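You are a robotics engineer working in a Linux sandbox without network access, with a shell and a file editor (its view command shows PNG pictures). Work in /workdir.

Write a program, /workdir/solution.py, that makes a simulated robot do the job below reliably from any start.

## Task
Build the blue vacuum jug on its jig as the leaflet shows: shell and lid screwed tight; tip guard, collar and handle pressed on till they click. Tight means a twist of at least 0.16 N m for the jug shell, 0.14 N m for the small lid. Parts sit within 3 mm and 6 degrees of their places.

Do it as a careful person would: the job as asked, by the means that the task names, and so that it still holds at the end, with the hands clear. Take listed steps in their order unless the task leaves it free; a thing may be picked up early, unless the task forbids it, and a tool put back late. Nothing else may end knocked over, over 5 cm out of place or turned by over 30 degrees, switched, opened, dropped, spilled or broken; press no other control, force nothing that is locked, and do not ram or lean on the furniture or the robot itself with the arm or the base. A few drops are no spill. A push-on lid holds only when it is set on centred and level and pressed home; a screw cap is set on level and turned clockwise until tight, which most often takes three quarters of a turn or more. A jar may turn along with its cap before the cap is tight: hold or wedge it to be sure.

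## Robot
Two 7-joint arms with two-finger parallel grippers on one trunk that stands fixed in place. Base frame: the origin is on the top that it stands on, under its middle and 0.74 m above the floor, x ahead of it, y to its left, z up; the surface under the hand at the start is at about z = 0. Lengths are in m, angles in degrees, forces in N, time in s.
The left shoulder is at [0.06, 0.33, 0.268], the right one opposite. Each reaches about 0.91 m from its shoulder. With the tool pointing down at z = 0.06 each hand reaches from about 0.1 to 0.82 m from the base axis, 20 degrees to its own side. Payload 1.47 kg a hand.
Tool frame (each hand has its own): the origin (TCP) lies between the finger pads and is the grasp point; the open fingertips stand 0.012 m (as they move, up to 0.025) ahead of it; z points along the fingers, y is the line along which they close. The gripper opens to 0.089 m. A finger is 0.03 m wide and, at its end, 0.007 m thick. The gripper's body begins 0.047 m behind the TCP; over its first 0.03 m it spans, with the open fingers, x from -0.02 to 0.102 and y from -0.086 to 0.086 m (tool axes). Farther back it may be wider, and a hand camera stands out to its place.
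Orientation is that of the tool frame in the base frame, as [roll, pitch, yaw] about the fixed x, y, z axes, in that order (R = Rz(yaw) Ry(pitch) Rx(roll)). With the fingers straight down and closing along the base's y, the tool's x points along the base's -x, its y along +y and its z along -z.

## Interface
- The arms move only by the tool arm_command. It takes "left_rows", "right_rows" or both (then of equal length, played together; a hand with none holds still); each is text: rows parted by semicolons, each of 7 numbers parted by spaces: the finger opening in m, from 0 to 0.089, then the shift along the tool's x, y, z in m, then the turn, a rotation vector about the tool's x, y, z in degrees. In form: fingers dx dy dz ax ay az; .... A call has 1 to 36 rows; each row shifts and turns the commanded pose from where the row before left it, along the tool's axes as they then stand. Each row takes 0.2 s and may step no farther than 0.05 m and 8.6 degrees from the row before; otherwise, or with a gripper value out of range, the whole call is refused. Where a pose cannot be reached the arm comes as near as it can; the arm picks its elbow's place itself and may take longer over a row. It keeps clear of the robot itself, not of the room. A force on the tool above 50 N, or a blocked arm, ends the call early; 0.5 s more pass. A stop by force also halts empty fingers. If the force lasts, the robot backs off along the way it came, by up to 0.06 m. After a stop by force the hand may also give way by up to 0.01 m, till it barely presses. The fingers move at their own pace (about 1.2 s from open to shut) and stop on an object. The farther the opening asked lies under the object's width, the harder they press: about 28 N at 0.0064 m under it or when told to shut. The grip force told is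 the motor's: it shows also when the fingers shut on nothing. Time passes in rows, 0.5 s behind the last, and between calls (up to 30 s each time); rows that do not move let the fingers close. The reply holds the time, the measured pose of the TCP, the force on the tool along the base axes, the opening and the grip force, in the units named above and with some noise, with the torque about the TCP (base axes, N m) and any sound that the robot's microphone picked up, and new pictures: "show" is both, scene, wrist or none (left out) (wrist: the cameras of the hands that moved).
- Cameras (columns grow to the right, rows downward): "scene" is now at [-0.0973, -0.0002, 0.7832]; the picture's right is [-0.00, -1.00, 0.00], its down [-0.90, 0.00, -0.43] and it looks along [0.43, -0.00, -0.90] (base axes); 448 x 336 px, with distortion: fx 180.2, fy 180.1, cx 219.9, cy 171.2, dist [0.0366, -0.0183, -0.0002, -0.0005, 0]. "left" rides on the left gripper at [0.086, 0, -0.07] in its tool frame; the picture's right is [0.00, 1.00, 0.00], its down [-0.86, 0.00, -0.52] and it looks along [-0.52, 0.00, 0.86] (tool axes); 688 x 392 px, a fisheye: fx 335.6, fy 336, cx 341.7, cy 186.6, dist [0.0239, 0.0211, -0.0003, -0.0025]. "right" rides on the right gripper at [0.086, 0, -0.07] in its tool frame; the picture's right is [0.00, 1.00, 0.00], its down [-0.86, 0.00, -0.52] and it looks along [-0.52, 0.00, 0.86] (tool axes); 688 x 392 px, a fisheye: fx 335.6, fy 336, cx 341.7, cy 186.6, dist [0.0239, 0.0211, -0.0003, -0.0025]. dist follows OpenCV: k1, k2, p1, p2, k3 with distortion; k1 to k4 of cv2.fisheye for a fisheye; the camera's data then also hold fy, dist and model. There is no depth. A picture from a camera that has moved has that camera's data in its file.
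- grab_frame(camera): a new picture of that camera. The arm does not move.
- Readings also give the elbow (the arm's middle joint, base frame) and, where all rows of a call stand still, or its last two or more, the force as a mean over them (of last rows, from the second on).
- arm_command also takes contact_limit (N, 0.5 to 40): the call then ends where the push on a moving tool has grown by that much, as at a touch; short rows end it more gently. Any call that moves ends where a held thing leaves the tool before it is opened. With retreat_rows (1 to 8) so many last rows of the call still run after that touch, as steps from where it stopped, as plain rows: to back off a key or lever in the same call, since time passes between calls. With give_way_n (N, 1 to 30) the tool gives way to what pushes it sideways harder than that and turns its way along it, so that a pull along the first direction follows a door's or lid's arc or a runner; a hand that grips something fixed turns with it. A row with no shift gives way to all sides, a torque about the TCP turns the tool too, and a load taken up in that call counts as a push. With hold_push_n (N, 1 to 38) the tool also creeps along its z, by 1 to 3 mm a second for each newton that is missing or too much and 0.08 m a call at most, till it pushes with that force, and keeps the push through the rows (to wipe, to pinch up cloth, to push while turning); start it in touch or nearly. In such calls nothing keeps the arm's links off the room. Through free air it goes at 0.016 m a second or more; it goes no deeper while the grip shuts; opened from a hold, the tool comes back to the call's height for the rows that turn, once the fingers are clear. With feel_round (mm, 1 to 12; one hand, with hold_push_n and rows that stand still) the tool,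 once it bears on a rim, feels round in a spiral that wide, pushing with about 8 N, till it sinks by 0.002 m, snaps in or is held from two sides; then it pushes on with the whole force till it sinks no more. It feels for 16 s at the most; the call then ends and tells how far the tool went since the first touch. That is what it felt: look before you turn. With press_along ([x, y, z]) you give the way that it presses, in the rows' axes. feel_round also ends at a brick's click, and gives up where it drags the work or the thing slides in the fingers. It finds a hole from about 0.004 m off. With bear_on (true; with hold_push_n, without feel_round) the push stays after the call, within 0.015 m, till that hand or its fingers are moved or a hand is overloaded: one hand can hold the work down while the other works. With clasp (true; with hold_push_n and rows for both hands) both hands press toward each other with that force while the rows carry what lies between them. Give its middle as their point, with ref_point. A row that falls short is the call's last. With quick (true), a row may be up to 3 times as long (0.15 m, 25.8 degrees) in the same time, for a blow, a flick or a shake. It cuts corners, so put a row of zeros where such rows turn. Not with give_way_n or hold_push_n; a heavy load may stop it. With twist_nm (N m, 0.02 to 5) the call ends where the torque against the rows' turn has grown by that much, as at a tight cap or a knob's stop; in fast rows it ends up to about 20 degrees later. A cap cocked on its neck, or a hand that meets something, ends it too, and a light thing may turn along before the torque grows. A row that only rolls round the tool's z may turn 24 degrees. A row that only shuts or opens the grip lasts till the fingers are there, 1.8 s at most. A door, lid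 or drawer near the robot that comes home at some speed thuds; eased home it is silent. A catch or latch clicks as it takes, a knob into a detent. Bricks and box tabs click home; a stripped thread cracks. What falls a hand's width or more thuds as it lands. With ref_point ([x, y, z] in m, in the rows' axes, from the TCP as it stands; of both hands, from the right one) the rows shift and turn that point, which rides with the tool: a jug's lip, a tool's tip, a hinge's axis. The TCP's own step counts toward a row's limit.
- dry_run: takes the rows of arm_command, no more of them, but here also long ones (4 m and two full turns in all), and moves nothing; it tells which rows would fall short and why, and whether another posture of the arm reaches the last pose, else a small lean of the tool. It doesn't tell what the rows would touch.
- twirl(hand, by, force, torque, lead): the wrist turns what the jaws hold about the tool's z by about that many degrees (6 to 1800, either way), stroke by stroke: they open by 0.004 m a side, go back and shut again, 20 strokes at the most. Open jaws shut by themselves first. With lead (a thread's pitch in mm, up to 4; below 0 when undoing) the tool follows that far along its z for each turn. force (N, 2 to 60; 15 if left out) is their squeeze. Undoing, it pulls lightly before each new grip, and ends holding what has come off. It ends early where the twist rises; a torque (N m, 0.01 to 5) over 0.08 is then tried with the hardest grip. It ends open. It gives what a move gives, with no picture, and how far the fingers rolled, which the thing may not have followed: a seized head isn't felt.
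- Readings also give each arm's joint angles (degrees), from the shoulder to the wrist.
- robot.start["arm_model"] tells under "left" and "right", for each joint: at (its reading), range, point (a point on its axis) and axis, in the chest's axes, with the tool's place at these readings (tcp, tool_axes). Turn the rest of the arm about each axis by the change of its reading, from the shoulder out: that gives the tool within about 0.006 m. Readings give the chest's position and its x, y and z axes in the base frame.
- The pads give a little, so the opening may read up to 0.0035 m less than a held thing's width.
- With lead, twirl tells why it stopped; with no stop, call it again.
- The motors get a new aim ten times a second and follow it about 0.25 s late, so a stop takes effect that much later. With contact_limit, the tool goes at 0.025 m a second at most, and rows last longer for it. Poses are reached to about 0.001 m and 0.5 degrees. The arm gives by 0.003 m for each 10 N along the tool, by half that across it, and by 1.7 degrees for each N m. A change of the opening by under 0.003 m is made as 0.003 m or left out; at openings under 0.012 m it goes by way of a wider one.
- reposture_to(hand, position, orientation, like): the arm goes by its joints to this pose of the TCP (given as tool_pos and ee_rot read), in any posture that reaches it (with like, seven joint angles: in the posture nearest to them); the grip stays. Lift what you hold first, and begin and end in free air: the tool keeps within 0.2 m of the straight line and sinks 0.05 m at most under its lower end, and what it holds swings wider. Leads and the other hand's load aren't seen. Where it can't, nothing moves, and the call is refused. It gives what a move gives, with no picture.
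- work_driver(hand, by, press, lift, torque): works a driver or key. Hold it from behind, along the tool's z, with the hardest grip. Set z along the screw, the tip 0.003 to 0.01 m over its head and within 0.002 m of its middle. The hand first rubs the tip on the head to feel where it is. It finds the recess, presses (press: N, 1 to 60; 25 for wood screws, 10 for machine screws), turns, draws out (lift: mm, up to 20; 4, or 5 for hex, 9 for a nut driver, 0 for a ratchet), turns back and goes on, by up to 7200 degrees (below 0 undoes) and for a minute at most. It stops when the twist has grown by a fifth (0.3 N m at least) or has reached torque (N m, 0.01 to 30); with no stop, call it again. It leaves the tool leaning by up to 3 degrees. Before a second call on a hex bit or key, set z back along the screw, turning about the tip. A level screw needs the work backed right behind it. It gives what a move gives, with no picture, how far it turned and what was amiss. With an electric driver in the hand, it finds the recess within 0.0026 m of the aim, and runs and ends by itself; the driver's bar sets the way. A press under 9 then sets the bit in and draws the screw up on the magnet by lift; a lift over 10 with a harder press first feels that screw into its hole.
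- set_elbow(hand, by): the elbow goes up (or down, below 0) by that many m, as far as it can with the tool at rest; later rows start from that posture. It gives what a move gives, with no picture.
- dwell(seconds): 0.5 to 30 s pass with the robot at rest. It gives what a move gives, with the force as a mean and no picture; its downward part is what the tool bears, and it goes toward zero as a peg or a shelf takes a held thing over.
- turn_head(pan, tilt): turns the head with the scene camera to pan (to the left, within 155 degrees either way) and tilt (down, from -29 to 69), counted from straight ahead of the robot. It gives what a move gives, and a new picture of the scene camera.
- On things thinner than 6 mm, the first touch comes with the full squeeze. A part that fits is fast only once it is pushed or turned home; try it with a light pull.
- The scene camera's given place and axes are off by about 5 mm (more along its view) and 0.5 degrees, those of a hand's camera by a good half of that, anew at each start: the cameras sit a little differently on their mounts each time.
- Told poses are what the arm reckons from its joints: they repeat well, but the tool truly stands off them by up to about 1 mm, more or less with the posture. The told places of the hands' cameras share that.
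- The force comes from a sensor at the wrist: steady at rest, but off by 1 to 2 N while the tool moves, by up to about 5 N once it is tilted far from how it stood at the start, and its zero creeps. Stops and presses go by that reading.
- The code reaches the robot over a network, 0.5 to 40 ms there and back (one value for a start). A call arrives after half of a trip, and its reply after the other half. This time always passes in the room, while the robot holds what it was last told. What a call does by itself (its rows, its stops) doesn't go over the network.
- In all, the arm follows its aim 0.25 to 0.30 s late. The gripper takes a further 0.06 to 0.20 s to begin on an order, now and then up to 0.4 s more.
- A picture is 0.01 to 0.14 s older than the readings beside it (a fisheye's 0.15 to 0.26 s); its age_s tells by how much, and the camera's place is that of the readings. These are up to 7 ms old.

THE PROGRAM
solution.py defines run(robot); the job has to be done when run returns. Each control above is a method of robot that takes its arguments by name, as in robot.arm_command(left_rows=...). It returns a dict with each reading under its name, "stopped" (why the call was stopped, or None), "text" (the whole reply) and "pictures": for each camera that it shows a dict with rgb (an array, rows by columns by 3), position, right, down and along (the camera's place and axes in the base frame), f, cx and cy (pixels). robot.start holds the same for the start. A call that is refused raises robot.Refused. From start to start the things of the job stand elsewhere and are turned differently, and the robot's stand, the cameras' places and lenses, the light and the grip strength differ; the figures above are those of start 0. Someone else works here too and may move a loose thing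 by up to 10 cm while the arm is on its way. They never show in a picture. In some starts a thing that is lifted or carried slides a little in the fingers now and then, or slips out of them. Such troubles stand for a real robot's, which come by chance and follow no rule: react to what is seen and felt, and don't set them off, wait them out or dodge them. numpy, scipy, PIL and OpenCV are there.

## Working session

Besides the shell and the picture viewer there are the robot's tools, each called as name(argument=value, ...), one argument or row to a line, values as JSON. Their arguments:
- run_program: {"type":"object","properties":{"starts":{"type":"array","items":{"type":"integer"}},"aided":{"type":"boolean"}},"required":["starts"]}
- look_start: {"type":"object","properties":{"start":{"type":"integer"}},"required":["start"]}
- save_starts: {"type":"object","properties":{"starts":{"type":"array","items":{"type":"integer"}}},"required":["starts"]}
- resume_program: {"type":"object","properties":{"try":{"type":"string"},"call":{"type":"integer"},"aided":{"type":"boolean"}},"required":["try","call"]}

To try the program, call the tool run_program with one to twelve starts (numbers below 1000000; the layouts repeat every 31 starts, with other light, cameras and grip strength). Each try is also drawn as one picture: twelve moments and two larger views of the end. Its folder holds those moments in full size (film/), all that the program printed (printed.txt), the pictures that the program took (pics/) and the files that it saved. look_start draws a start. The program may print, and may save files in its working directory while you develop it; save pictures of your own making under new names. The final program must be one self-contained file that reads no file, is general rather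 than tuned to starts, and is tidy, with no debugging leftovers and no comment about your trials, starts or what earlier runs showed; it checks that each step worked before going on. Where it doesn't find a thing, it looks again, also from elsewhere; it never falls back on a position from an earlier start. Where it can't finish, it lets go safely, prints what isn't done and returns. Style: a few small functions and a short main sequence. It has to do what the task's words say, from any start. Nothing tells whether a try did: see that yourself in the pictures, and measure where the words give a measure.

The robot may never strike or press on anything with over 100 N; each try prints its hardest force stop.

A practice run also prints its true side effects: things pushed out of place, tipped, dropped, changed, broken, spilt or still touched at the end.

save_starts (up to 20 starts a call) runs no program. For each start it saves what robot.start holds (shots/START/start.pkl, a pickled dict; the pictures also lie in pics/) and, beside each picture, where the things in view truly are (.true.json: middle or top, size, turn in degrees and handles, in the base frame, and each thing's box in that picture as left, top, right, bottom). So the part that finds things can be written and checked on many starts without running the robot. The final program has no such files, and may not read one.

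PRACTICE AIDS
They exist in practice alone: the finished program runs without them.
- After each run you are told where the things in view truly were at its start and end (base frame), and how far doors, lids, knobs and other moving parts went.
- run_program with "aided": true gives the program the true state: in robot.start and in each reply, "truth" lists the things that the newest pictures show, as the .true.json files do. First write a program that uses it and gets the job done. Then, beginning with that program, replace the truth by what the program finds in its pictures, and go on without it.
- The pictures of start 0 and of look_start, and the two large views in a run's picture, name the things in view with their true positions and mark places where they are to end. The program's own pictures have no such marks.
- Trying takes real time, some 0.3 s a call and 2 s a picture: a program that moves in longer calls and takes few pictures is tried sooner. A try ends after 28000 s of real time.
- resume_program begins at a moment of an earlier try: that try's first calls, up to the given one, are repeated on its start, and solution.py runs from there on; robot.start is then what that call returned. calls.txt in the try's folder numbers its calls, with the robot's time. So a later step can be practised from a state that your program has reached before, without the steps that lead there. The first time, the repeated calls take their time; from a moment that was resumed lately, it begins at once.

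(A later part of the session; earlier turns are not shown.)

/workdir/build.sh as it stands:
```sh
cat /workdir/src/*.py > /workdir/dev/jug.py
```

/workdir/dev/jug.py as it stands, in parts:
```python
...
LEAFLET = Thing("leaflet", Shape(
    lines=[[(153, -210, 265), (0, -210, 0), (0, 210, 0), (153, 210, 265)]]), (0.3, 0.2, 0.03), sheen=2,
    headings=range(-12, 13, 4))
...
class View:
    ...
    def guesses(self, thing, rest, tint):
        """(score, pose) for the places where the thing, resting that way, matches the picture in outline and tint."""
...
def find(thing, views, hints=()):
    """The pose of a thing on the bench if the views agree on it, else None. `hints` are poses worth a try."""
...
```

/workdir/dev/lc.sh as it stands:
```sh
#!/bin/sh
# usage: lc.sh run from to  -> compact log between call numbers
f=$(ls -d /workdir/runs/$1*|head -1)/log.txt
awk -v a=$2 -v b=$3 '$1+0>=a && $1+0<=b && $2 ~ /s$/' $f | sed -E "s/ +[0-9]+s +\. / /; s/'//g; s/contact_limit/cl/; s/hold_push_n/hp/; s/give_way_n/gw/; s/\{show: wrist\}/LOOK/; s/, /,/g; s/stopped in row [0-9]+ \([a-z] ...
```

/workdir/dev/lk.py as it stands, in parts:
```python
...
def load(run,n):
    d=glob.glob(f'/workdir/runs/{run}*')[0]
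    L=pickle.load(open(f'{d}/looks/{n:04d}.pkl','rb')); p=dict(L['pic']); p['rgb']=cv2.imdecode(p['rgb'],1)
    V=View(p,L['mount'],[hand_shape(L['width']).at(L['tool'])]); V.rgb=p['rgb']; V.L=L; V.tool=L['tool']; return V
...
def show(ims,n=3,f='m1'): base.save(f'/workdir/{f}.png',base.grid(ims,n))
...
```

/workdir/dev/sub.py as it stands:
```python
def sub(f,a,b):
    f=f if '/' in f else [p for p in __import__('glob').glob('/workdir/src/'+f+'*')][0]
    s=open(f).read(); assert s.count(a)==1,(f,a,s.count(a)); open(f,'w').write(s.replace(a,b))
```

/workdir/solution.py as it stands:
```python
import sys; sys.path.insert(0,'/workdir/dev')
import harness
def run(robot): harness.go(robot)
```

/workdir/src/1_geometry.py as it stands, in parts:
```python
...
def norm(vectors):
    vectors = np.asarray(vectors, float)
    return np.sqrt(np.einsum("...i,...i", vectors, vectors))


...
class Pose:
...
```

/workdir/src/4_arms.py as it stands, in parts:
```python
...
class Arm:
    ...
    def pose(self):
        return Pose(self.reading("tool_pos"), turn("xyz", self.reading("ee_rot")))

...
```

```bash
cd /workdir && sh dev/lc.sh 050_start101 342 400 230; echo; sh dev/lc.sh 049_start101 355 400 200 | head -50
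```

```text
342 1s === STEP handle
342 2s take handle right lean 0 [ 14. -17. 0. 141. 0. 56. 104.]
343 arm r 2 599.8 [0.3301,-0.36,0.3598] [180.0,0.1,0.1] q-6.3 F [-0.1,-0.2,-0.3] M [0.05,-0.02,0.0] w 0.0276 0.0 
344 rep r 1 602.7 [0.4166,-0.2389,0.1905] [179.7,-0.1,-89.9] q103.8 F [0.3,-0.4,-0.1] M [0.06,0.04,0.0] w 0.0276 0.0 
345 arm r 1 LOOK 603.5 [0.4166,-0.2393,0.1907] [179.8,0.0,-89.9] q103.7 F [0.4,-0.4,-0.1] M [0.07,0.06,0.0] w 0.0276 0.1 
345 7s close_look handle True [0.99] [ 415.6 -251.8 -0. ] t0.0 y90.3 | err [ 0.6 -0.8 0.5] truth t0 y90.0
346 arm r 1 604.8 [0.4153,-0.2417,0.1851] [179.7,0.0,-89.9] q103.5 F [0.1,0.0,-0.2] M [0.0,0.01,0.01] w 0.0276 0.1 
347 arm r 6 {cl: 8} 607.4 [0.4157,-0.2416,0.1334] [179.7,0.0,-89.9] q103.5 F [0.1,-0.3,-0.6] M [0.05,0.02,0.0] w 0.0276 0.0 
348 arm r 1 608.2 [0.4152,-0.2417,0.13] [179.7,0.0,-89.9] q103.5 F [0.3,-0.6,0.0] M [0.11,0.03,-0.01] w 0.0276 0.0 
349 arm r 1 LOOK 608.9 [0.4153,-0.2417,0.1303] [179.8,0.0,-89.9] q103.5 F [0.1,-0.5,-0.1] M [0.08,0.02,0.0] w 0.0276 0.0 
349 12s close_look handle True [0.99] [ 416. -251.4 -0. ] t0.0 y90.3 | err [ 1. -0.4 0.5] truth t0 y90.0
350 arm r 1 609.8 [0.4163,-0.2416,0.1304] [179.8,0.0,-89.9] q103.5 F [0.2,-0.6,0.0] M [0.1,0.02,0.0] w 0.0276 0.0 
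351 arm r 2 611.8 [0.4155,-0.2417,0.1305] [-179.9,0.0,-89.8] q103.5 F [-0.5,-0.6,0.6] M [0.08,0.04,0.0] w 0.0153 16.3 
352 arm r 5 613.4 [0.4157,-0.2417,0.1467] [-179.8,0.0,-89.9] q103.5 F [-0.3,-0.3,-0.5] M [0.06,-0.05,0.0] w 0.0153 17.1 
353 arm r 4 614.7 [0.416,-0.2413,0.1905] [-179.9,0.0,-89.9] q103.4 F [0.1,-0.4,-0.5] M [0.07,0.01,0.0] w 0.0153 16.6 
354 rep r 1 615.9 [0.4161,-0.2416,0.241] [-179.8,0.0,-89.9] q103.3 F [0.0,0.0,-1.1] M [0.02,-0.01,0.0] w 0.0153 16.4 
355 rep r 1 619.2 [0.2802,0.0584,0.2514] [179.8,0.1,90.2] q-30.0 F [0.3,-0.8,-0.2] M [0.13,0.04,0.0] w 0.0153 16.8 
356 arm r 3 {cl: 6} 620.7 [0.2805,0.058,0.2266] [179.8,0.2,90.1] q-29.8 F [0.2,-0.3,-0.4] M [0.05,0.02,0.0] w 0.0153 16.9 
357 arm r 1 LOOK 621.5 [0.2805,0.0579,0.227] [179.8,0.1,90.1] q-29.8 F [0.3,-0.3,-0.3] M [0.05,0.04,0.0] w 0.0153 16.7 
357 27s refit handle [0.65] moved [ 0. -0.1 0. ] [ 0. 0. -0.] | err [ 0.6 -0.5 -0. ] truth t0 y-90.0
357 27s line_up [nan] [280.8 67.2 68. ] t0.0 y-89.8 shift [ 0.2 -0.2 0. ]
358 arm r 1 622.5 [0.2809,0.0575,0.2183] [179.8,0.1,90.1] q-29.9 F [-0.3,0.1,-0.2] M [-0.01,-0.05,0.0] w 0.0153 16.2 
359 arm r 6 {cl: 4} 624.2 [0.2812,0.0576,0.1985] [179.8,0.1,90.1] q-29.8 F [-0.4,-0.8,2.2] M [0.0,0.0,-0.01] w 0.0153 16.7 
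359 33s lower -0.0
360 arm r 8 {hp: 12,gw: 1} 626.4 [0.2818,0.0596,0.1977] [179.8,0.2,90.1] q-29.7 F [-0.6,-1.0,11.0] M [-0.05,0.05,-0.01] w 0.0148 17.0 
361 arm r 8 {hp: 18,gw: 1} 628.5 [0.2818,0.061,0.1968] [179.6,-0.1,90.1] q-29.6 F [-0.3,-0.4,17.0] M [-0.15,0.03,-0.01] w 0.0148 17.0 
362 arm r 8 {hp: 24,gw: 1} 630.7 [0.2818,0.0619,0.1968] [179.3,-0.4,90.0] q-29.3 F [-0.4,-0.1,24.2] M [-0.15,-0.01,-0.04] w 0.0148 16.5 
363 arm r 8 {hp: 30,gw: 1} 632.8 [0.2814,0.063,0.1963] [179.3,-0.3,89.9] q-29.0 F [0.0,0.6,29.6] M [-0.12,-0.03,-0.07] w 0.0153 17.3 
364 arm r 8 {hp: 36,gw: 1} 635.0 [0.2814,0.0638,0.1958] [179.1,-0.3,89.8] q-28.7 F [0.6,0.6,35.2] M [-0.04,-0.01,-0.01] w 0.0153 17.3 
365 arm r 8 {hp: 1,gw: 1} 637.1 [0.279,0.0583,0.1973] [179.6,-0.1,89.8] q-29.2 F [0.7,0.2,0.6] M [0.11,-0.07,0.02] w 0.0153 17.1 
366 arm r 2 638.2 [0.2786,0.058,0.1969] [179.6,-0.1,89.8] q-29.2 F [0.0,-0.3,-0.1] M [0.05,0.0,0.0] w 0.0244 0.2 
367 arm r 5 639.8 [0.2782,0.0581,0.2234] [179.6,-0.1,89.8] q-29.4 F [0.1,0.4,-0.3] M [-0.04,0.0,0.0] w 0.0244 0.0 
368 arm r 2 641.4 [0.2786,0.058,0.2223] [179.6,-0.1,89.8] q-29.4 F [0.1,0.0,-0.1] M [0.0,0.02,-0.01] w 0.0 22.7 
369 arm r 1 642.1 [0.2803,0.0536,0.22] [179.6,-0.2,89.4] q-29.4 F [-0.1,-0.2,0.1] M [0.04,-0.02,0.0] w 0.0 23.0 
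370 arm r 4 {cl: 4} 643.6 [0.2808,0.0539,0.2091] [179.6,-0.1,89.4] q-29.3 F [0.3,-0.8,0.8] M [0.04,0.02,0.0] w 0.0 22.4 ["TOUCH
371 arm r 8 {hp: 20,gw: 1} 645.7 [0.2813,0.0567,0.2062] [179.4,0.5,89.3] q-28.7 F [-1.3,-0.9,19.4] M [-0.07,0.02,-0.01] w 0.0 21.8 [heard: snap]
372 arm r 8 {hp: 1,gw: 1} 647.9 [0.2805,0.0544,0.2066] [179.8,0.8,89.3] q-28.9 F [0.7,0.9,1.9] M [0.15,0.0,0.0] w 0.0 22.0 
373 arm r 4 649.2 [0.2803,0.0537,0.2184] [179.8,0.9,89.3] q-29.0 F [0.2,-0.3,-0.3] M [0.05,0.02,0.0] w 0.0 22.5 
374 arm r 3 650.4 [0.2802,0.0542,0.2638] [179.8,0.9,89.3] q-29.2 F [-0.6,-0.1,-0.1] M [0.03,-0.11,0.0] w 0.0 23.0 
375 arm r 1 LOOK 651.1 [0.2802,0.0543,0.2633] [179.8,0.9,89.3] q-29.2 F [-0.3,-0.4,0.2] M [0.07,-0.05,0.0] w 0.0 22.8 
375 125s inspect TROUBLE it sits 1.3 mm and 178 degrees off [0.75]
375 125s PRINT handle: it sits 1.3 mm and 178 degrees off
376 arm r 4 653.2 [0.2802,0.0549,0.275] [179.8,0.9,89.3] q-29.2 F [-0.3,-0.5,-0.1] M [0.08,-0.05,0.0] w 0.0 22.6 
377 arm r 3 654.3 [0.2799,0.0557,0.3209] [179.8,0.9,89.3] q-29.3 F [-0.2,-0.4,-0.5] M [0.07,-0.04,-0.01] w 0.0 22.8 
378 rep r 1 656.5 [0.3298,-0.3604,0.3606] [179.9,0.1,0.1] q-6.3 F [0.1,-0.4,-0.1] M [0.07,0.02,-0.01] w 0.0 22.5 
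379 rep r 1 658.1 [0.432,-0.3398,0.3455] [179.7,-30.9,0.1] q-2.9 F [0.8,-0.3,0.2] M [0.05,0.11,0.01] w 0.0 23.0 
380 arm r 1 LOOK 658.8 [0.4319,-0.3399,0.3457] [179.7,-31.0,0.1] q-2.9 F [0.8,-0.5,0.2] M [0.07,0.12,0.03] w 0.0 22.6 
381 rep r 1 660.0 [0.4324,-0.4093,0.3958] [179.8,-31.0,0.3] q-20.8 F [0.6,-0.1,0.7] M [0.03,0.13,0.01] w 0.0 22.8 
382 rep r 1 664.1 [0.338,-0.3403,0.3462] [179.8,-30.8,180.0] q151.3 F [-0.6,0.0,-1.0] M [0.01,0.0,0.0] w 0.0 22.7 
383 arm r 1 LOOK 664.9 [0.338,-0.3401,0.3462] [179.8,-30.9,-179.8] q151.3 F [-0.4,-0.1,-0.9] M [0.02,0.01,-0.02] w 0.0 22.6 
383 141s find handle stand n=2 [ 414.9 -246.6 0. ] t0.0 y91.0 [(0.78,0.88)]
384 rep r 1 672.1 [0.3298,-0.3599,0.3599] [179.8,-0.1,0.2] q-6.4 F [0.0,-0.4,-0.4] M [0.05,0.0,0.01] w 0.0 22.4 
384 146s take handle right lean 0 [ 14. -17. 0. 141. 0. 56. 103.]
385 arm r 2 674.2 [0.3298,-0.3598,0.3598] [179.8,0.0,0.1] q-6.4 F [0.0,-0.5,-0.4] M [0.08,0.0,0.0] w 0.028 0.1 
386 rep r 1 677.1 [0.4148,-0.2402,0.1904] [179.7,-0.2,-88.9] q102.7 F [-0.2,-0.7,0.1] M [0.12,-0.04,0.0] w 0.028 0.0 
387 arm r 1 LOOK 677.9 [0.4148,-0.2404,0.1907] [179.8,-0.2,-88.8] q102.6 F [-0.2,-0.6,0.2] M [0.1,-0.04,0.0] w 0.028 0.1 
387 151s close_look handle True [0.51] [ 417.3 -254. 0. ] t0.0 y-83.8 | err [ 138.3 -322. -67.5] truth t0 y-89.0
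388 rep r 1 681.3 [0.3299,-0.3597,0.3605] [-179.9,0.2,0.0] q-6.3 F [0.2,-0.6,-0.3] M [0.1,0.03,0.0] w 0.028 0.0 
388 154s take handle right lean 0 [ 10. -18. 0. 142. 0. 56. -86.]
389 arm r 2 682.4 [0.3302,-0.3596,0.3604] [-179.9,0.2,0.0] q-6.2 F [0.2,-0.5,-0.4] M [0.09,0.03,0.0] w 0.028 0.1 
390 rep r 1 684.7 [0.4183,-0.2637,0.1902] [-179.9,0.0,96.1] q-85.3 F [-0.2,-0.3,-0.2] M [0.06,-0.03,0.02] w 0.028 0.0 
391 arm r 1 LOOK 685.5 [0.4184,-0.264,0.1904] [180.0,0.0,96.1] q-85.3 F [-0.4,-0.4,-0.2] M [0.07,-0.06,0.01] w 0.028 0.1 
391 158s close_look handle True [0.61] [ 419.1 -246.2 0. ] t0.0 y-79.3 | err [ 140.1 -314.2 -67.5] truth t0 y-89.0
392 arm r 1 686.8 [0.4212,-0.2553,0.1857] [180.0,0.0,100.7] q-88.7 F [-0.1,-0.4,-0.5] M [0.07,-0.02,0.0] w 0.028 0.1 
393 arm r 6 {cl: 8} 689.4 [0.4209,-0.2557,0.1334] [180.0,0.0,100.6] q-88.8 F [-0.5,-0.5,-0.3] M [0.08,-0.08,0.0] w 0.028 0.1 
394 arm r 1 690.2 [0.4208,-0.2555,0.1299] [180.0,0.0,100.6] q-88.8 F [0.0,-0.3,0.2] M [0.05,-0.01,0.0] w 0.028 0.1 
395 arm r 1 LOOK 690.9 [0.4209,-0.2555,0.1302] [180.0,0.0,100.6] q-88.8 F [0.0,-0.5,0.2] M [0.08,0.0,0.0] w 0.028 0.0 
395 162s close_look handle True [0.56] [ 419.1 -245.5 0. ] t0.0 y-79.3 | err [ 140.1 -313.5 -67.5] truth t0 y-89.0
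396 arm r 1 691.8 [0.4209,-0.2555,0.1302] [180.0,0.0,100.6] q-88.8 F [0.0,-0.5,0.2] M [0.08,-0.01,0.0] w 0.028 0.0 
397 arm r 2 693.1 [0.421,-0.2547,0.1303] [180.0,0.0,100.6] q-88.7 F [0.0,-0.5,0.3] M [0.09,0.0,0.0] w 0.008 0.0 
398 arm r 3 694.3 [0.421,-0.2547,0.1303] [180.0,0.0,100.6] q-88.7 F [0.0,-0.5,0.3] M [0.09,-0.01,0.0] w 0.008 0.2 
398 165s PRINT handle: the fingers stand at 8.0 mm,not at 14.9
399 arm r 3 695.4 [0.421,-0.2547,0.1303] [180.0,0.0,100.6] q-88.7 F [0.1,-0.7,0.3] M [0.11,0.01,0.0] w 0.008 0.0 
400 arm r 2 696.8 [0.421,-0.2547,0.1303] [180.0,0.0,100.6] q-88.7 F [0.2,-0.6,0.2] M [0.1,0.02,0.0] w 0.0239 0.1 

355 rep r 1 619.1 [0.2805,0.0568,0.2515] [179.8,-0.2,90.1] q-30.5 F [-0.3,-0.3,0.0] M [0.05,-0.05,0.0] w 0.0153 16.5 
356 arm r 3 {cl: 6} 620.6 [0.2804,0.056,0.2267] [179.8,-0.1,90.0] q-30.4 F [0.0,-0.2,-0.5] M [0.05,0.0,0.0] w 0.0153 16.7 
357 arm r 1 LOOK 621.4 [0.2804,0.056,0.2269] [179.8,-0.2,90.0] q-30.4 F [0.0,-0.3,-0.2] M [0.05,0.0,0.0] w 0.0153 17.3 
357 127s refit handle [0.66] moved [-0.1 -0. -0.1] [ 0. -0. -0.] | err [0.6 0.2 0.2] truth t0 y-90.0
357 127s line_up [nan] [280.8 66. 68. ] t0.0 y-89.8 shift [ 0.2 -0.2 0. ]
358 arm r 1 622.4 [0.281,0.0563,0.218] [179.8,-0.1,90.0] q-30.3 F [-0.1,0.0,-0.3] M [0.0,-0.02,0.0] w 0.0153 16.7 
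359 arm r 1 623.1 [0.2807,0.0564,0.2123] [179.8,-0.1,90.0] q-30.3 F [0.0,-0.5,-0.2] M [0.08,0.0,0.0] w 0.0153 17.0 
360 arm r 5 {cl: 3} 624.7 [0.281,0.0563,0.2042] [179.8,-0.2,90.0] q-30.2 F [0.2,0.4,-0.6] M [0.07,-0.01,0.0] w 0.0153 17.0 
361 arm r 1 LOOK 625.4 [0.281,0.0565,0.2045] [179.8,-0.2,90.0] q-30.2 F [0.0,0.2,-0.6] M [0.08,0.0,0.01] w 0.0153 16.5 
361 138s PRINT 0 0 [281. 56.3 204.2] [0.0,0.2,-0.6] [([0.28,0.01,0.167],-91.0,0),([0.281,0.067,0.139],-90.0,0)]
362 arm r 1 626.2 [0.2807,0.0561,0.2124] [179.8,-0.2,90.0] q-30.3 F [0.2,-0.4,-0.5] M [0.07,0.03,0.0] w 0.0153 16.2 
363 arm r 1 626.9 [0.2799,0.0563,0.2121] [179.8,-0.2,90.0] q-30.2 F [0.2,-0.6,-0.4] M [0.1,0.04,0.0] w 0.0153 16.8 
364 arm r 5 {cl: 3} 628.7 [0.2805,0.0568,0.207] [179.8,-0.2,90.0] q-30.2 F [0.1,0.4,0.3] M [0.04,-0.01,0.0] w 0.0153 16.2 ["TOUCH
364 149s PRINT -1 0 [280.5 56.8 207. ] [0.1,0.4,0.3] None
365 arm r 1 629.5 [0.2803,0.0561,0.2115] [179.8,-0.1,90.0] q-30.2 F [0.2,-0.4,-0.5] M [0.07,0.02,0.0] w 0.0153 16.9 
366 arm r 1 630.2 [0.279,0.0565,0.2125] [179.8,-0.2,90.0] q-30.1 F [0.1,-0.3,-0.3] M [0.05,0.01,0.0] w 0.0153 17.0 
367 arm r 5 {cl: 3} 631.8 [0.2791,0.0564,0.2081] [179.8,-0.1,90.0] q-30.1 F [0.0,-0.8,0.4] M [0.07,0.03,0.0] w 0.0153 16.5 ["TOUCH
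367 156s PRINT -2 0 [279.1 56.4 208.1] [0.0,-0.8,0.4] None
368 arm r 1 632.5 [0.2792,0.0562,0.2123] [179.8,-0.2,90.0] q-30.1 F [0.1,-0.2,-0.2] M [0.03,0.02,0.0] w 0.0153 17.0 
369 arm r 1 633.3 [0.2821,0.0562,0.2119] [179.8,-0.1,90.0] q-30.4 F [0.1,-0.1,-0.7] M [0.01,0.01,0.0] w 0.0153 16.7 
370 arm r 5 {cl: 3} 634.7 [0.2822,0.0563,0.2081] [179.8,-0.1,90.0] q-30.4 F [0.1,-0.5,0.6] M [0.05,0.05,0.0] w 0.0153 16.8 ["TOUCH
370 162s PRINT 1 0 [282.2 56.3 208.1] [0.1,-0.5,0.6] None
371 arm r 1 635.5 [0.282,0.0564,0.212] [179.8,-0.1,90.0] q-30.4 F [0.1,-0.3,-0.7] M [0.05,0.01,0.0] w 0.0153 16.6 
372 arm r 1 636.2 [0.2797,0.0573,0.2118] [179.8,-0.1,90.0] q-30.1 F [0.1,-0.2,-0.3] M [0.04,0.01,0.0] w 0.0153 16.4 
373 arm r 5 {cl: 3} 637.8 [0.2803,0.0573,0.2038] [179.8,-0.2,90.0] q-30.1 F [-0.1,-0.2,0.1] M [0.12,-0.07,0.0] w 0.0153 16.6 
373 170s PRINT -1 1 [280.3 57.3 203.8] [-0.1,-0.2,0.1] None
374 arm r 1 638.5 [0.2801,0.0567,0.2122] [179.8,-0.2,90.0] q-30.2 F [0.1,-0.1,-0.4] M [0.02,0.01,0.0] w 0.0153 16.4 
375 arm r 1 639.3 [0.281,0.0566,0.2119] [179.8,-0.1,90.0] q-30.3 F [-0.1,0.3,-0.4] M [-0.04,-0.02,0.0] w 0.0153 16.5 
376 arm r 5 {cl: 3} 640.8 [0.2811,0.0574,0.2035] [179.8,-0.2,90.0] q-30.2 F [-0.1,0.6,0.1] M [0.05,0.01,-0.01] w 0.0153 16.6 
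376 179s PRINT 0 1 [281.1 57.4 203.5] [-0.1,0.6,0.1] None
377 arm r 1 641.6 [0.2812,0.0569,0.2117] [179.8,-0.2,90.0] q-30.3 F [-0.1,-0.5,-0.4] M [0.08,-0.02,0.0] w 0.0153 16.6 
378 arm r 1 642.3 [0.2788,0.0573,0.2117] [179.8,-0.2,90.0] q-30.0 F [0.0,-0.4,0.0] M [0.07,0.0,0.0] w 0.0148 16.3 
379 arm r 5 {cl: 3} 643.8 [0.279,0.0574,0.208] [179.8,-0.1,90.0] q-30.0 F [-0.1,-0.4,0.4] M [0.02,0.01,-0.01] w 0.0148 16.4 ["TOUCH
379 185s PRINT -2 1 [279. 57.4 208. ] [-0.1,-0.4,0.4] None
380 arm r 1 644.6 [0.2789,0.0574,0.2121] [179.8,-0.1,90.0] q-30.0 F [-0.1,-0.5,-0.1] M [0.07,-0.01,0.0] w 0.0148 16.5 
381 arm r 1 645.3 [0.2803,0.0552,0.2119] [179.8,-0.2,90.0] q-30.3 F [-0.2,-0.1,-0.2] M [0.02,-0.03,0.0] w 0.0148 16.3 
382 arm r 5 {cl: 3} 646.8 [0.2804,0.0554,0.2097] [179.8,-0.1,90.0] q-30.3 F [-0.1,-0.3,0.2] M [0.02,0.03,0.0] w 0.0148 16.8 ["TOUCH
382 192s PRINT -1 -1 [280.4 55.4 209.7] [-0.1,-0.3,0.2] None
383 arm r 1 647.5 [0.2803,0.0554,0.2117] [179.8,-0.2,90.0] q-30.3 F [0.3,-0.6,-0.4] M [0.1,0.04,0.0] w 0.0148 17.2 
384 arm r 1 648.3 [0.2813,0.0552,0.2114] [179.8,-0.1,90.0] q-30.4 F [0.0,-0.3,-0.5] M [0.05,0.0,0.0] w 0.0148 16.6 
385 arm r 5 {cl: 3} 649.6 [0.2816,0.0556,0.2096] [179.8,-0.1,90.0] q-30.4 F [0.6,-0.5,0.0] M [0.06,0.1,0.0] w 0.0148 16.6 ["TOUCH
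385 198s PRINT 0 -1 [281.6 55.6 209.6] [0.6,-0.5,0.0] None
386 arm r 1 650.4 [0.2814,0.0553,0.2116] [179.8,-0.2,90.0] q-30.4 F [-0.2,-0.5,-0.3] M [0.08,-0.04,0.0] w 0.0148 17.2 
387 arm r 1 651.1 [0.2791,0.0555,0.2125] [179.8,-0.2,90.0] q-30.3 F [0.1,-0.4,-0.2] M [0.08,0.01,0.0] w 0.0148 16.7 
388 arm r 5 {cl: 3} 652.5 [0.2795,0.0554,0.2094] [179.8,-0.1,90.0] q-30.2 F [-0.5,-0.5,0.2] M [0.05,-0.05,0.0] w 0.0148 16.2 ["TOUCH
388 204s PRINT -2 -1 [279.5 55.4 209.4] [-0.5,-0.5,0.2] None
389 arm r 1 653.2 [0.2791,0.0552,0.2127] [179.8,-0.2,90.0] q-30.3 F [0.1,0.0,-0.2] M [0.01,0.0,0.0] w 0.0148 16.5 
390 arm r 1 654.0 [0.2803,0.0541,0.2115] [179.8,-0.2,90.0] q-30.5 F [-0.1,-0.2,-0.3] M [0.04,-0.03,0.0] w 0.0148 17.0 
391 arm r 5 {cl: 3} 655.3 [0.2804,0.0544,0.2096] [179.8,-0.1,90.0] q-30.4 F [0.0,-0.2,0.4] M [0.0,0.02,0.0] w 0.0148 16.7 ["TOUCH
391 209s PRINT -1 -2 [280.4 54.4 209.6] [0.0,-0.2,0.4] None
```

```bash
cd /workdir && ls runs/056_start113/looks | tr '\n' ' '; grep -l snap runs/*/log.txt runs/*/printed.txt 2>/dev/null | head -50; cat runs/051_start101/solution.py | head -40
```

```text
0010.pkl 0017.pkl 0023.pkl 0027.pkl 0032.pkl 0036.pkl 0042.pkl 0049.pkl 0057.pkl 0066.pkl 0072.pkl 0077.pkl 0080.pkl 0085.pkl 0088.pkl 0094.pkl 0098.pkl 0102.pkl 0109.pkl 0122.pkl 0126.pkl 0129.pkl 0136.pkl 0145.pkl 0151.pkl 0155.pkl 0158.pkl 0163.pkl 0192.pkl 0198.pkl 0202.pkl 0205.pkl 0212.pkl 0229.pkl 0234.pkl 0239.pkl 0242.pkl 0249.pkl 0255.pkl 0260.pkl 0264.pkl 0267.pkl 0273.pkl 0280.pkl 0285.pkl 0289.pkl 0292.pkl 0299.pkl 0302.pkl 0346.pkl 0353.pkl 0357.pkl 0361.pkl 0367.pkl 0375.pkl 0381.pkl 0385.pkl 0388.pkl 0396.pkl 0411.pkl 0418.pkl 0422.pkl 0425.pkl 0433.pkl 0465.pkl 0471.pkl 0477.pkl 0483.pkl 0489.pkl 0495.pkl 0501.pkl 0507.pkl 0513.pkl 0519.pkl 0525.pkl 0531.pkl 0537.pkl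 0543.pkl 0549.pkl 0555.pkl 0561.pkl 0567.pkl 0571.pkl 0579.pkl 0585.pkl 0591.pkl 0597.pkl 0603.pkl 0609.pkl 0615.pkl 0621.pkl 0627.pkl 0633.pkl 0639.pkl 0645.pkl 0651.pkl 0657.pkl 0663.pkl 0669.pkl 0675.pkl 0681.pkl 0687.pkl 0693.pkl 0699.pkl 0705.pkl 0711.pkl 0715.pkl 0723.pkl 0729.pkl 0735.pkl 0741.pkl 0747.pkl 0753.pkl 0759.pkl 0765.pkl 0771.pkl 0777.pkl 0783.pkl 0789.pkl 0795.pkl 0801.pkl 0807.pkl 0813.pkl 0819.pkl 0825.pkl 0831.pkl 0837.pkl 0843.pkl 0849.pkl 0855.pkl 0861.pkl 0867.pkl 0873.pkl 0879.pkl 0885.pkl 0891.pkl 0897.pkl 0903.pkl 0909.pkl 0915.pkl 0921.pkl 0927.pkl 0933.pkl 0939.pkl 0945.pkl 0951.pkl 0957.pkl runs/017_start4/log.txt
runs/028_start4/log.txt
runs/032_start4/log.txt
runs/042_start106/log.txt
runs/044_start101/log.txt
runs/044_start106/log.txt
runs/048_start101/log.txt
runs/050_start101/log.txt
runs/052_start108/log.txt
runs/052_start109/log.txt
runs/052_start110/log.txt
runs/053_start109/log.txt
runs/055_start111/log.txt
runs/055_start113/log.txt
runs/055_start115/log.txt
runs/056_start111/log.txt
runs/056_start113/log.txt
runs/056_start118/log.txt
runs/010_start22/printed.txt
runs/017_start4/printed.txt
runs/028_start4/printed.txt
runs/032_start4/printed.txt
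import sys; sys.path.insert(0,'/workdir/dev')
import harness
def run(robot): harness.resume(robot,'/workdir/runs/048_start101/state_342.pkl')
```

```bash
cd /workdir && python - <<'E'
import sys; sys.path.insert(0,'dev')
from sub import sub
sub('6','pushed_by=(0, 0.017)','pushed_by=(0, 0.009)')
E
sh build.sh; cd dev; ls ../runs/056_start116/looks; python - <<'E'
from lk import *
ims=[]
for n in (10,15,23,32):
    try: V=load('056_start116',n)
    except Exception as e: print(n,e); continue
    t=V.L['truth'].get('leaflet'); print(n,t, V.pose.p)
    g=V.guesses(LEAFLET,Pose([0,0,0]),LEAFLET.tint); print([(round(float(s),2),p.p.round(3),round(p.yaw)) for s,p in g])
    ims.append(V.rgb)
show(ims,2)
E
```

```text
0008.pkl
0015.pkl
0023.pkl
0032.pkl
0037.pkl
0043.pkl
0049.pkl
0055.pkl
0062.pkl
0068.pkl
0073.pkl
0076.pkl
0081.pkl
0087.pkl
0094.pkl
10 [Errno 2] No such file or directory: '/workdir/runs/056_start116/looks/0010.pkl'
15 {'name': 'leaflet', 'centre': [0.584, 0.11, 0.133], 'size': [0.42, 0.193, 0.265], 'yaw': -90.0, 'tilt': 0, 'foot_top_z': [0.0, 0.265]} [ 0.2992 -0.0996  0.4494]
[(0.46, array([0.473, 0.327, 0.   ]), 8), (0.43, array([0.464, 0.397, 0.   ]), 8), (0.42, array([0.482, 0.301, 0.   ]), 8)]
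23 {'name': 'leaflet', 'centre': [0.584, 0.11, 0.133], 'size': [0.42, 0.193, 0.265], 'yaw': -90.0, 'tilt': 0, 'foot_top_z': [0.0, 0.265]} [0.3003 0.3801 0.4501]
[(0.43, array([ 0.386, -0.057,  0.   ]), 12), (0.42, array([ 0.377, -0.031,  0.   ]), 12), (0.41, array([ 0.394, -0.083,  0.   ]), 12)]
32 {'name': 'leaflet', 'centre': [0.584, 0.11, 0.133], 'size': [0.42, 0.193, 0.265], 'yaw': -90.0, 'tilt': 0, 'foot_top_z': [0.0, 0.265]} [ 0.2995 -0.3396  0.4492]
[(0.67, array([ 0.316, -0.732,  0.   ]), 0), (0.61, array([ 0.316, -0.706,  0.   ]), 0), (0.53, array([ 0.316, -0.679,  0.   ]), 0)]
```

View /workdir/m1.png

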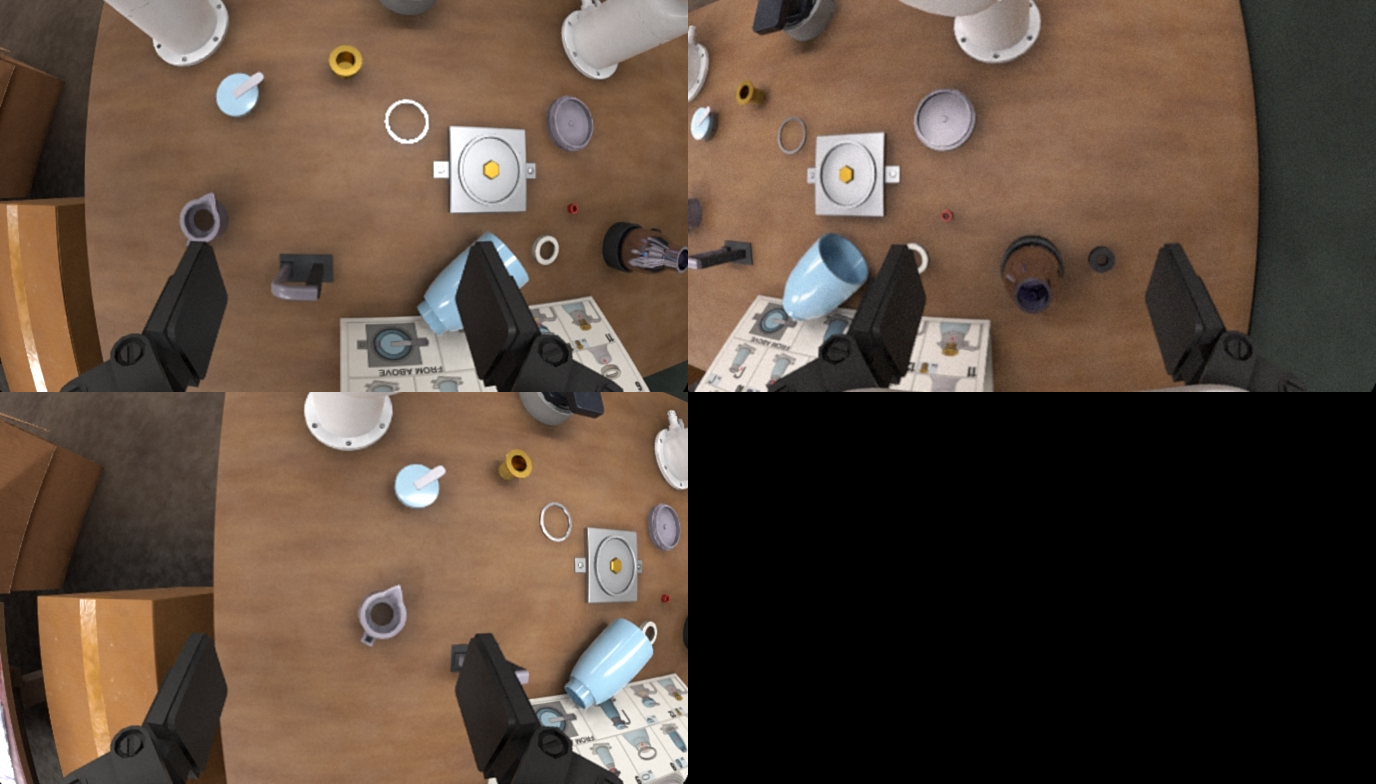

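```bash
cd /workdir/dev && cat > tleaf.py <<'E'
from lk import *
import sys,time
runs=sorted(d for d in glob.glob('/workdir/runs/0[4-9]*') if os.path.exists(d+'/looks'))
def ovs(d):
    out=[]
    for f in sorted(glob.glob(d+'/looks/*.pkl')):
        L=pickle.load(open(f,'rb'))
        if L['by'] not in('overview','search'): 
            if int(f[-8:-4])>100: break
            continue
        if int(f[-8:-4])>100: break
        out.append(int(f[-8:-4]))
    return out
if __name__=='__main__':
  for d in runs:
    r=os.path.basename(d); ns=ovs(d)
    if len(ns)<2: continue
    Vs=[load(r,n) for n in ns[:6]]
    t=next(V.L['truth']['leaflet'] for V in Vs if 'leaflet' in V.L['truth'])
    res=[]
    for V in Vs:
        g=V.guesses(LEAFLET,Pose([0,0,0]),LEAFLET.tint)
        res.append(' '.join(f"{s:.2f}{'*' if norm(p.p[:2]-np.array(t['centre'][:2])+[float(sys.argv[1]),0])<0.05 else ''}" for s,p in g))
    f=find(LEAFLET,Vs[:2])
    print(r,t['centre'],t['yaw'],f and (f.p.round(3),round(f.yaw,1)),[round(float(d[1]),2) for d in jug.DEBUG],' | '.join(res))
E
python tleaf.py 0.077 2>&1 | cut -c1-260
```

```text
042_start101 [0.566, 0.015, 0.133] -89.0 (array([ 0.471,  0.012, -0.   ]), 1.1) [0.97, 0.97, 0.71, 0.6, 0.67] 0.56* 0.56* 0.54 | 0.51 0.50* 0.49 | 0.83* 0.81* 0.76* | 0.55* 0.55* 0.55 | 0.51* 0.50 0.50 | 0.92 0.91 0.86
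042_start106 [0.584, 0.01, 0.133] -90.0 (array([0.495, 0.011, 0.   ]), 0.4) [0.92, 0.64] 0.65* 0.65* 0.61 | 0.64 0.63 0.61 | 0.88* 0.84* 0.84* | 0.64* 0.62* 0.61 | 0.63 0.61 0.61 | 0.92 0.88 0.88
044_start101 [0.566, 0.015, 0.133] -89.0 (array([ 0.472,  0.012, -0.   ]), 1.2) [0.95, 0.95, 0.71, 0.67, 0.67, 0.67] 0.57* 0.56* 0.55 | 0.51 0.51* 0.50 | 0.87* 0.84* 0.81* | 0.57* 0.56 0.56* | 0.52 0.51* 0.50 | 0.92 0.91 0.86
044_start106 [0.584, 0.01, 0.133] -90.0 (array([ 0.495,  0.011, -0.   ]), 0.3) [0.92, 0.64] 0.65* 0.65* 0.61 | 0.64 0.63 0.62 | 0.88* 0.84* 0.83* | 0.65* 0.63* 0.61 | 0.63 0.61 0.61 | 0.92 0.89 0.87
052_start107 [0.584, 0.11, 0.133] -90.0 None [] 0.52 0.48 0.47 | 0.53 0.50 0.48 | 0.52 0.50 0.50 | 0.56 0.54 0.46 | 0.69* 0.65 0.63* | 0.49 0.46 0.46
052_start108 [0.534, 0.06, 0.133] -90.0 None [] 0.57 0.46 0.46 | 0.46 0.45 0.38 | 0.34 0.33 0.33 | 0.57 0.48 0.42 | 0.43 0.43 0.38* | 0.39 0.39 0.39
052_start109 [0.561, -0.024, 0.133] -91.0 (array([ 0.466, -0.061, -0.   ]), -0.0) [0.63, 0.65] 0.56 0.50 0.49 | 0.61 0.61 0.61* | 0.55 0.49 0.46 | 0.60* 0.59 0.58 | 0.53 0.53 0.53 | 0.42* 0.42 0.42
052_start110 [0.584, 0.16, 0.133] -90.0 (array([ 0.489,  0.144, -0.   ]), 0.3) [0.77, 0.71, 0.55, 0.0] 0.57* 0.57 0.54 | 0.46 0.43 0.41 | 0.57 0.57* 0.54 | 0.45 0.43 0.43 | 0.38 0.38 0.35 | 0.72 0.71 0.63
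055_start111 [0.569, 0.12, 0.133] -90.0 (array([ 0.47 ,  0.138, -0.   ]), 0.4) [0.72, 0.76, 0.97] 0.63 0.62* 0.61* | 0.57 0.54 0.54 | 0.66* 0.66* 0.64 | 0.60 0.54 0.53 | 0.53 0.51 0.49 | 0.69* 0.69 0.67*
055_start112 [0.584, -0.09, 0.133] -90.0 (array([ 0.481, -0.105, -0.   ]), 0.2) [0.74, 0.84, 0.74] 0.52 0.48 0.45 | 0.67 0.66* 0.65* | 0.54 0.48 0.44 | 0.69* 0.68* 0.68 | 0.58 0.56 0.54 | 0.39 0.38 0.38
055_start113 [0.584, 0.11, 0.133] -90.0 (array([ 0.486,  0.109, -0.   ]), -0.2) [0.85, 0.9, 0.78] 0.72* 0.71* 0.71* | 0.50* 0.46* 0.46 | 0.70* 0.69* 0.69* | 0.50* 0.47 0.45* | 0.38 0.37 0.37 | 0.80 0.79* 0.75
055_start115 [0.584, -0.09, 0.133] -90.0 (array([ 0.488, -0.111,  0.   ]), 0.2) [0.79, 0.8, 0.98] 0.54* 0.51 0.50* | 0.69* 0.68* 0.68* | 0.55 0.54* 0.50* | 0.71* 0.71* 0.70* | 0.77* 0.77* 0.72* | 0.46 0.46 0.43
056_start111 [0.569, 0.12, 0.133] -90.0 (array([ 0.47 ,  0.137, -0.   ]), 0.4) [0.73, 0.76, 0.94, 0.38] 0.63 0.63* 0.62* | 0.58 0.54 0.53 | 0.65* 0.65* 0.65 | 0.59 0.54 0.54 | 0.54 0.51 0.48 | 0.70* 0.70 0.67*
056_start113 [0.584, 0.11, 0.133] -90.0 (array([ 0.486,  0.111, -0.   ]), -0.4) [0.85, 0.9, 0.78] 0.72* 0.71* 0.71* | 0.49* 0.46 0.46* | 0.70* 0.70* 0.69* | 0.51* 0.47 0.46* | 0.40* 0.38 0.38 | 0.80 0.79* 0.74*
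056_start116 [0.584, 0.11, 0.133] -90.0 None [] 0.49 0.44 0.43 | 0.46 0.43 0.42 | 0.43 0.42 0.41 | 0.67 0.61 0.53 | 0.58 0.53 0.53 | 0.51 0.51 0.51*
056_start118 [0.584, -0.09, 0.133] -90.0 (array([ 0.486, -0.1  , -0.   ]), -0.3) [0.98, 0.8, 0.83] 0.55 0.53* 0.47 | 0.72* 0.72* 0.72* | 0.52 0.51* 0.47 | 0.70* 0.70* 0.68* | 0.67* 0.67 0.66* | 0.42 0.41 0.39
```

View /workdir/runs/056_start116/pics/000_scene.png

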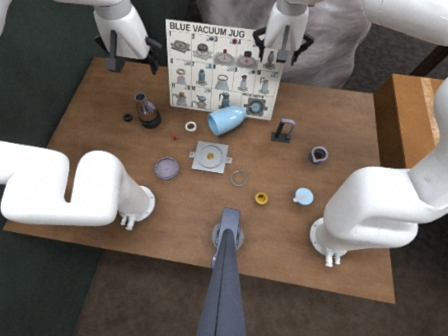

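```bash
cd /workdir && cat runs/056_start116/pics/000_scene.json; ls shots | wc -l; python - <<'E'
import pickle,glob,json
for s in range(31):
    try: T=json.load(open(glob.glob(f'/workdir/shots/{s}/pics/*scene.true.json')[0]))
    except Exception as e: print(s,e); continue
    T=T if isinstance(T,list) else T.get('things',T)
    l=[t for t in T if t['name']=='leaflet']; h=[t for t in T if 'handle' in t['name']]
    print(s,l and (l[0]['centre'],l[0]['yaw']),h and h[0]['centre'])
E
```

```text
{"position": [-0.1012, 0.0102, 0.7808], "right": [0.1706, -0.9853, 0.0], "down": [-0.9065, -0.1569, -0.3919], "along": [0.3862, 0.0669, -0.92], "f": 227.3, "cx": 219.9, "cy": 171.2, "fy": 227.2, "dist": [0.0366, -0.0183, -0.0002, -0.0005, 0], "model": "radial", "age_s": 0.089}32
0 ([0.584, -0.09, 0.133], -90.0) [0.415, -0.351, 0.064]
1 ([0.584, 0.11, 0.133], -90.0) [0.415, -0.151, 0.064]
2 ([0.534, 0.01, 0.133], -90.0) [0.365, -0.251, 0.064]
3 ([0.534, 0.132, 0.133], -90.0) [0.365, -0.151, 0.064]
4 ([0.551, 0.098, 0.133], -91.0) [0.415, -0.251, 0.064]
5 ([0.584, 0.21, 0.133], -90.0) [0.415, -0.051, 0.064]
6 ([0.534, 0.06, 0.133], -90.0) [0.365, -0.201, 0.064]
7 ([0.584, 0.11, 0.133], -90.0) [0.415, -0.151, 0.064]
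8 ([0.566, 0.015, 0.133], -89.0) [0.415, -0.251, 0.064]
9 ([0.585, -0.013, 0.133], -90.0) [0.415, -0.251, 0.064]
10 ([0.58, 0.054, 0.133], -91.0) [0.415, -0.201, 0.064]
11 ([0.581, -0.052, 0.133], -88.0) [0.415, -0.251, 0.064]
12 ([0.584, 0.16, 0.133], -90.0) [0.415, -0.101, 0.064]
13 ([0.584, 0.01, 0.133], -90.0) [0.415, -0.251, 0.064]
14 ([0.584, 0.11, 0.133], -90.0) [0.415, -0.151, 0.064]
15 ([0.534, 0.06, 0.133], -90.0) [0.365, -0.201, 0.064]
16 ([0.561, -0.024, 0.133], -91.0) [0.415, -0.251, 0.064]
17 ([0.584, 0.16, 0.133], -90.0) [0.415, -0.101, 0.064]
18 ([0.569, 0.12, 0.133], -90.0) [0.415, -0.151, 0.064]
19 ([0.584, -0.09, 0.133], -90.0) [0.415, -0.351, 0.064]
20 ([0.584, 0.11, 0.133], -90.0) [0.415, -0.151, 0.064]
21 ([0.584, 0.11, 0.133], -90.0) [0.415, -0.151, 0.064]
22 ([0.584, -0.09, 0.133], -90.0) [0.415, -0.351, 0.064]
23 ([0.584, 0.11, 0.133], -90.0) [0.415, -0.151, 0.064]
24 ([0.574, 0.058, 0.133], -92.0) [0.415, -0.251, 0.064]
25 ([0.584, -0.09, 0.133], -90.0) [0.415, -0.351, 0.064]
26 ([0.584, 0.035, 0.133], -90.0) [0.415, -0.251, 0.064]
27 ([0.584, -0.09, 0.133], -90.0) [0.415, -0.351, 0.064]
28 ([0.584, -0.09, 0.133], -90.0) [0.415, -0.351, 0.064]
29 ([0.584, 0.01, 0.133], -90.0) [0.415, -0.251, 0.064]
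30 ([0.52, -0.007, 0.133], -92.0) [0.365, -0.301, 0.064]
```

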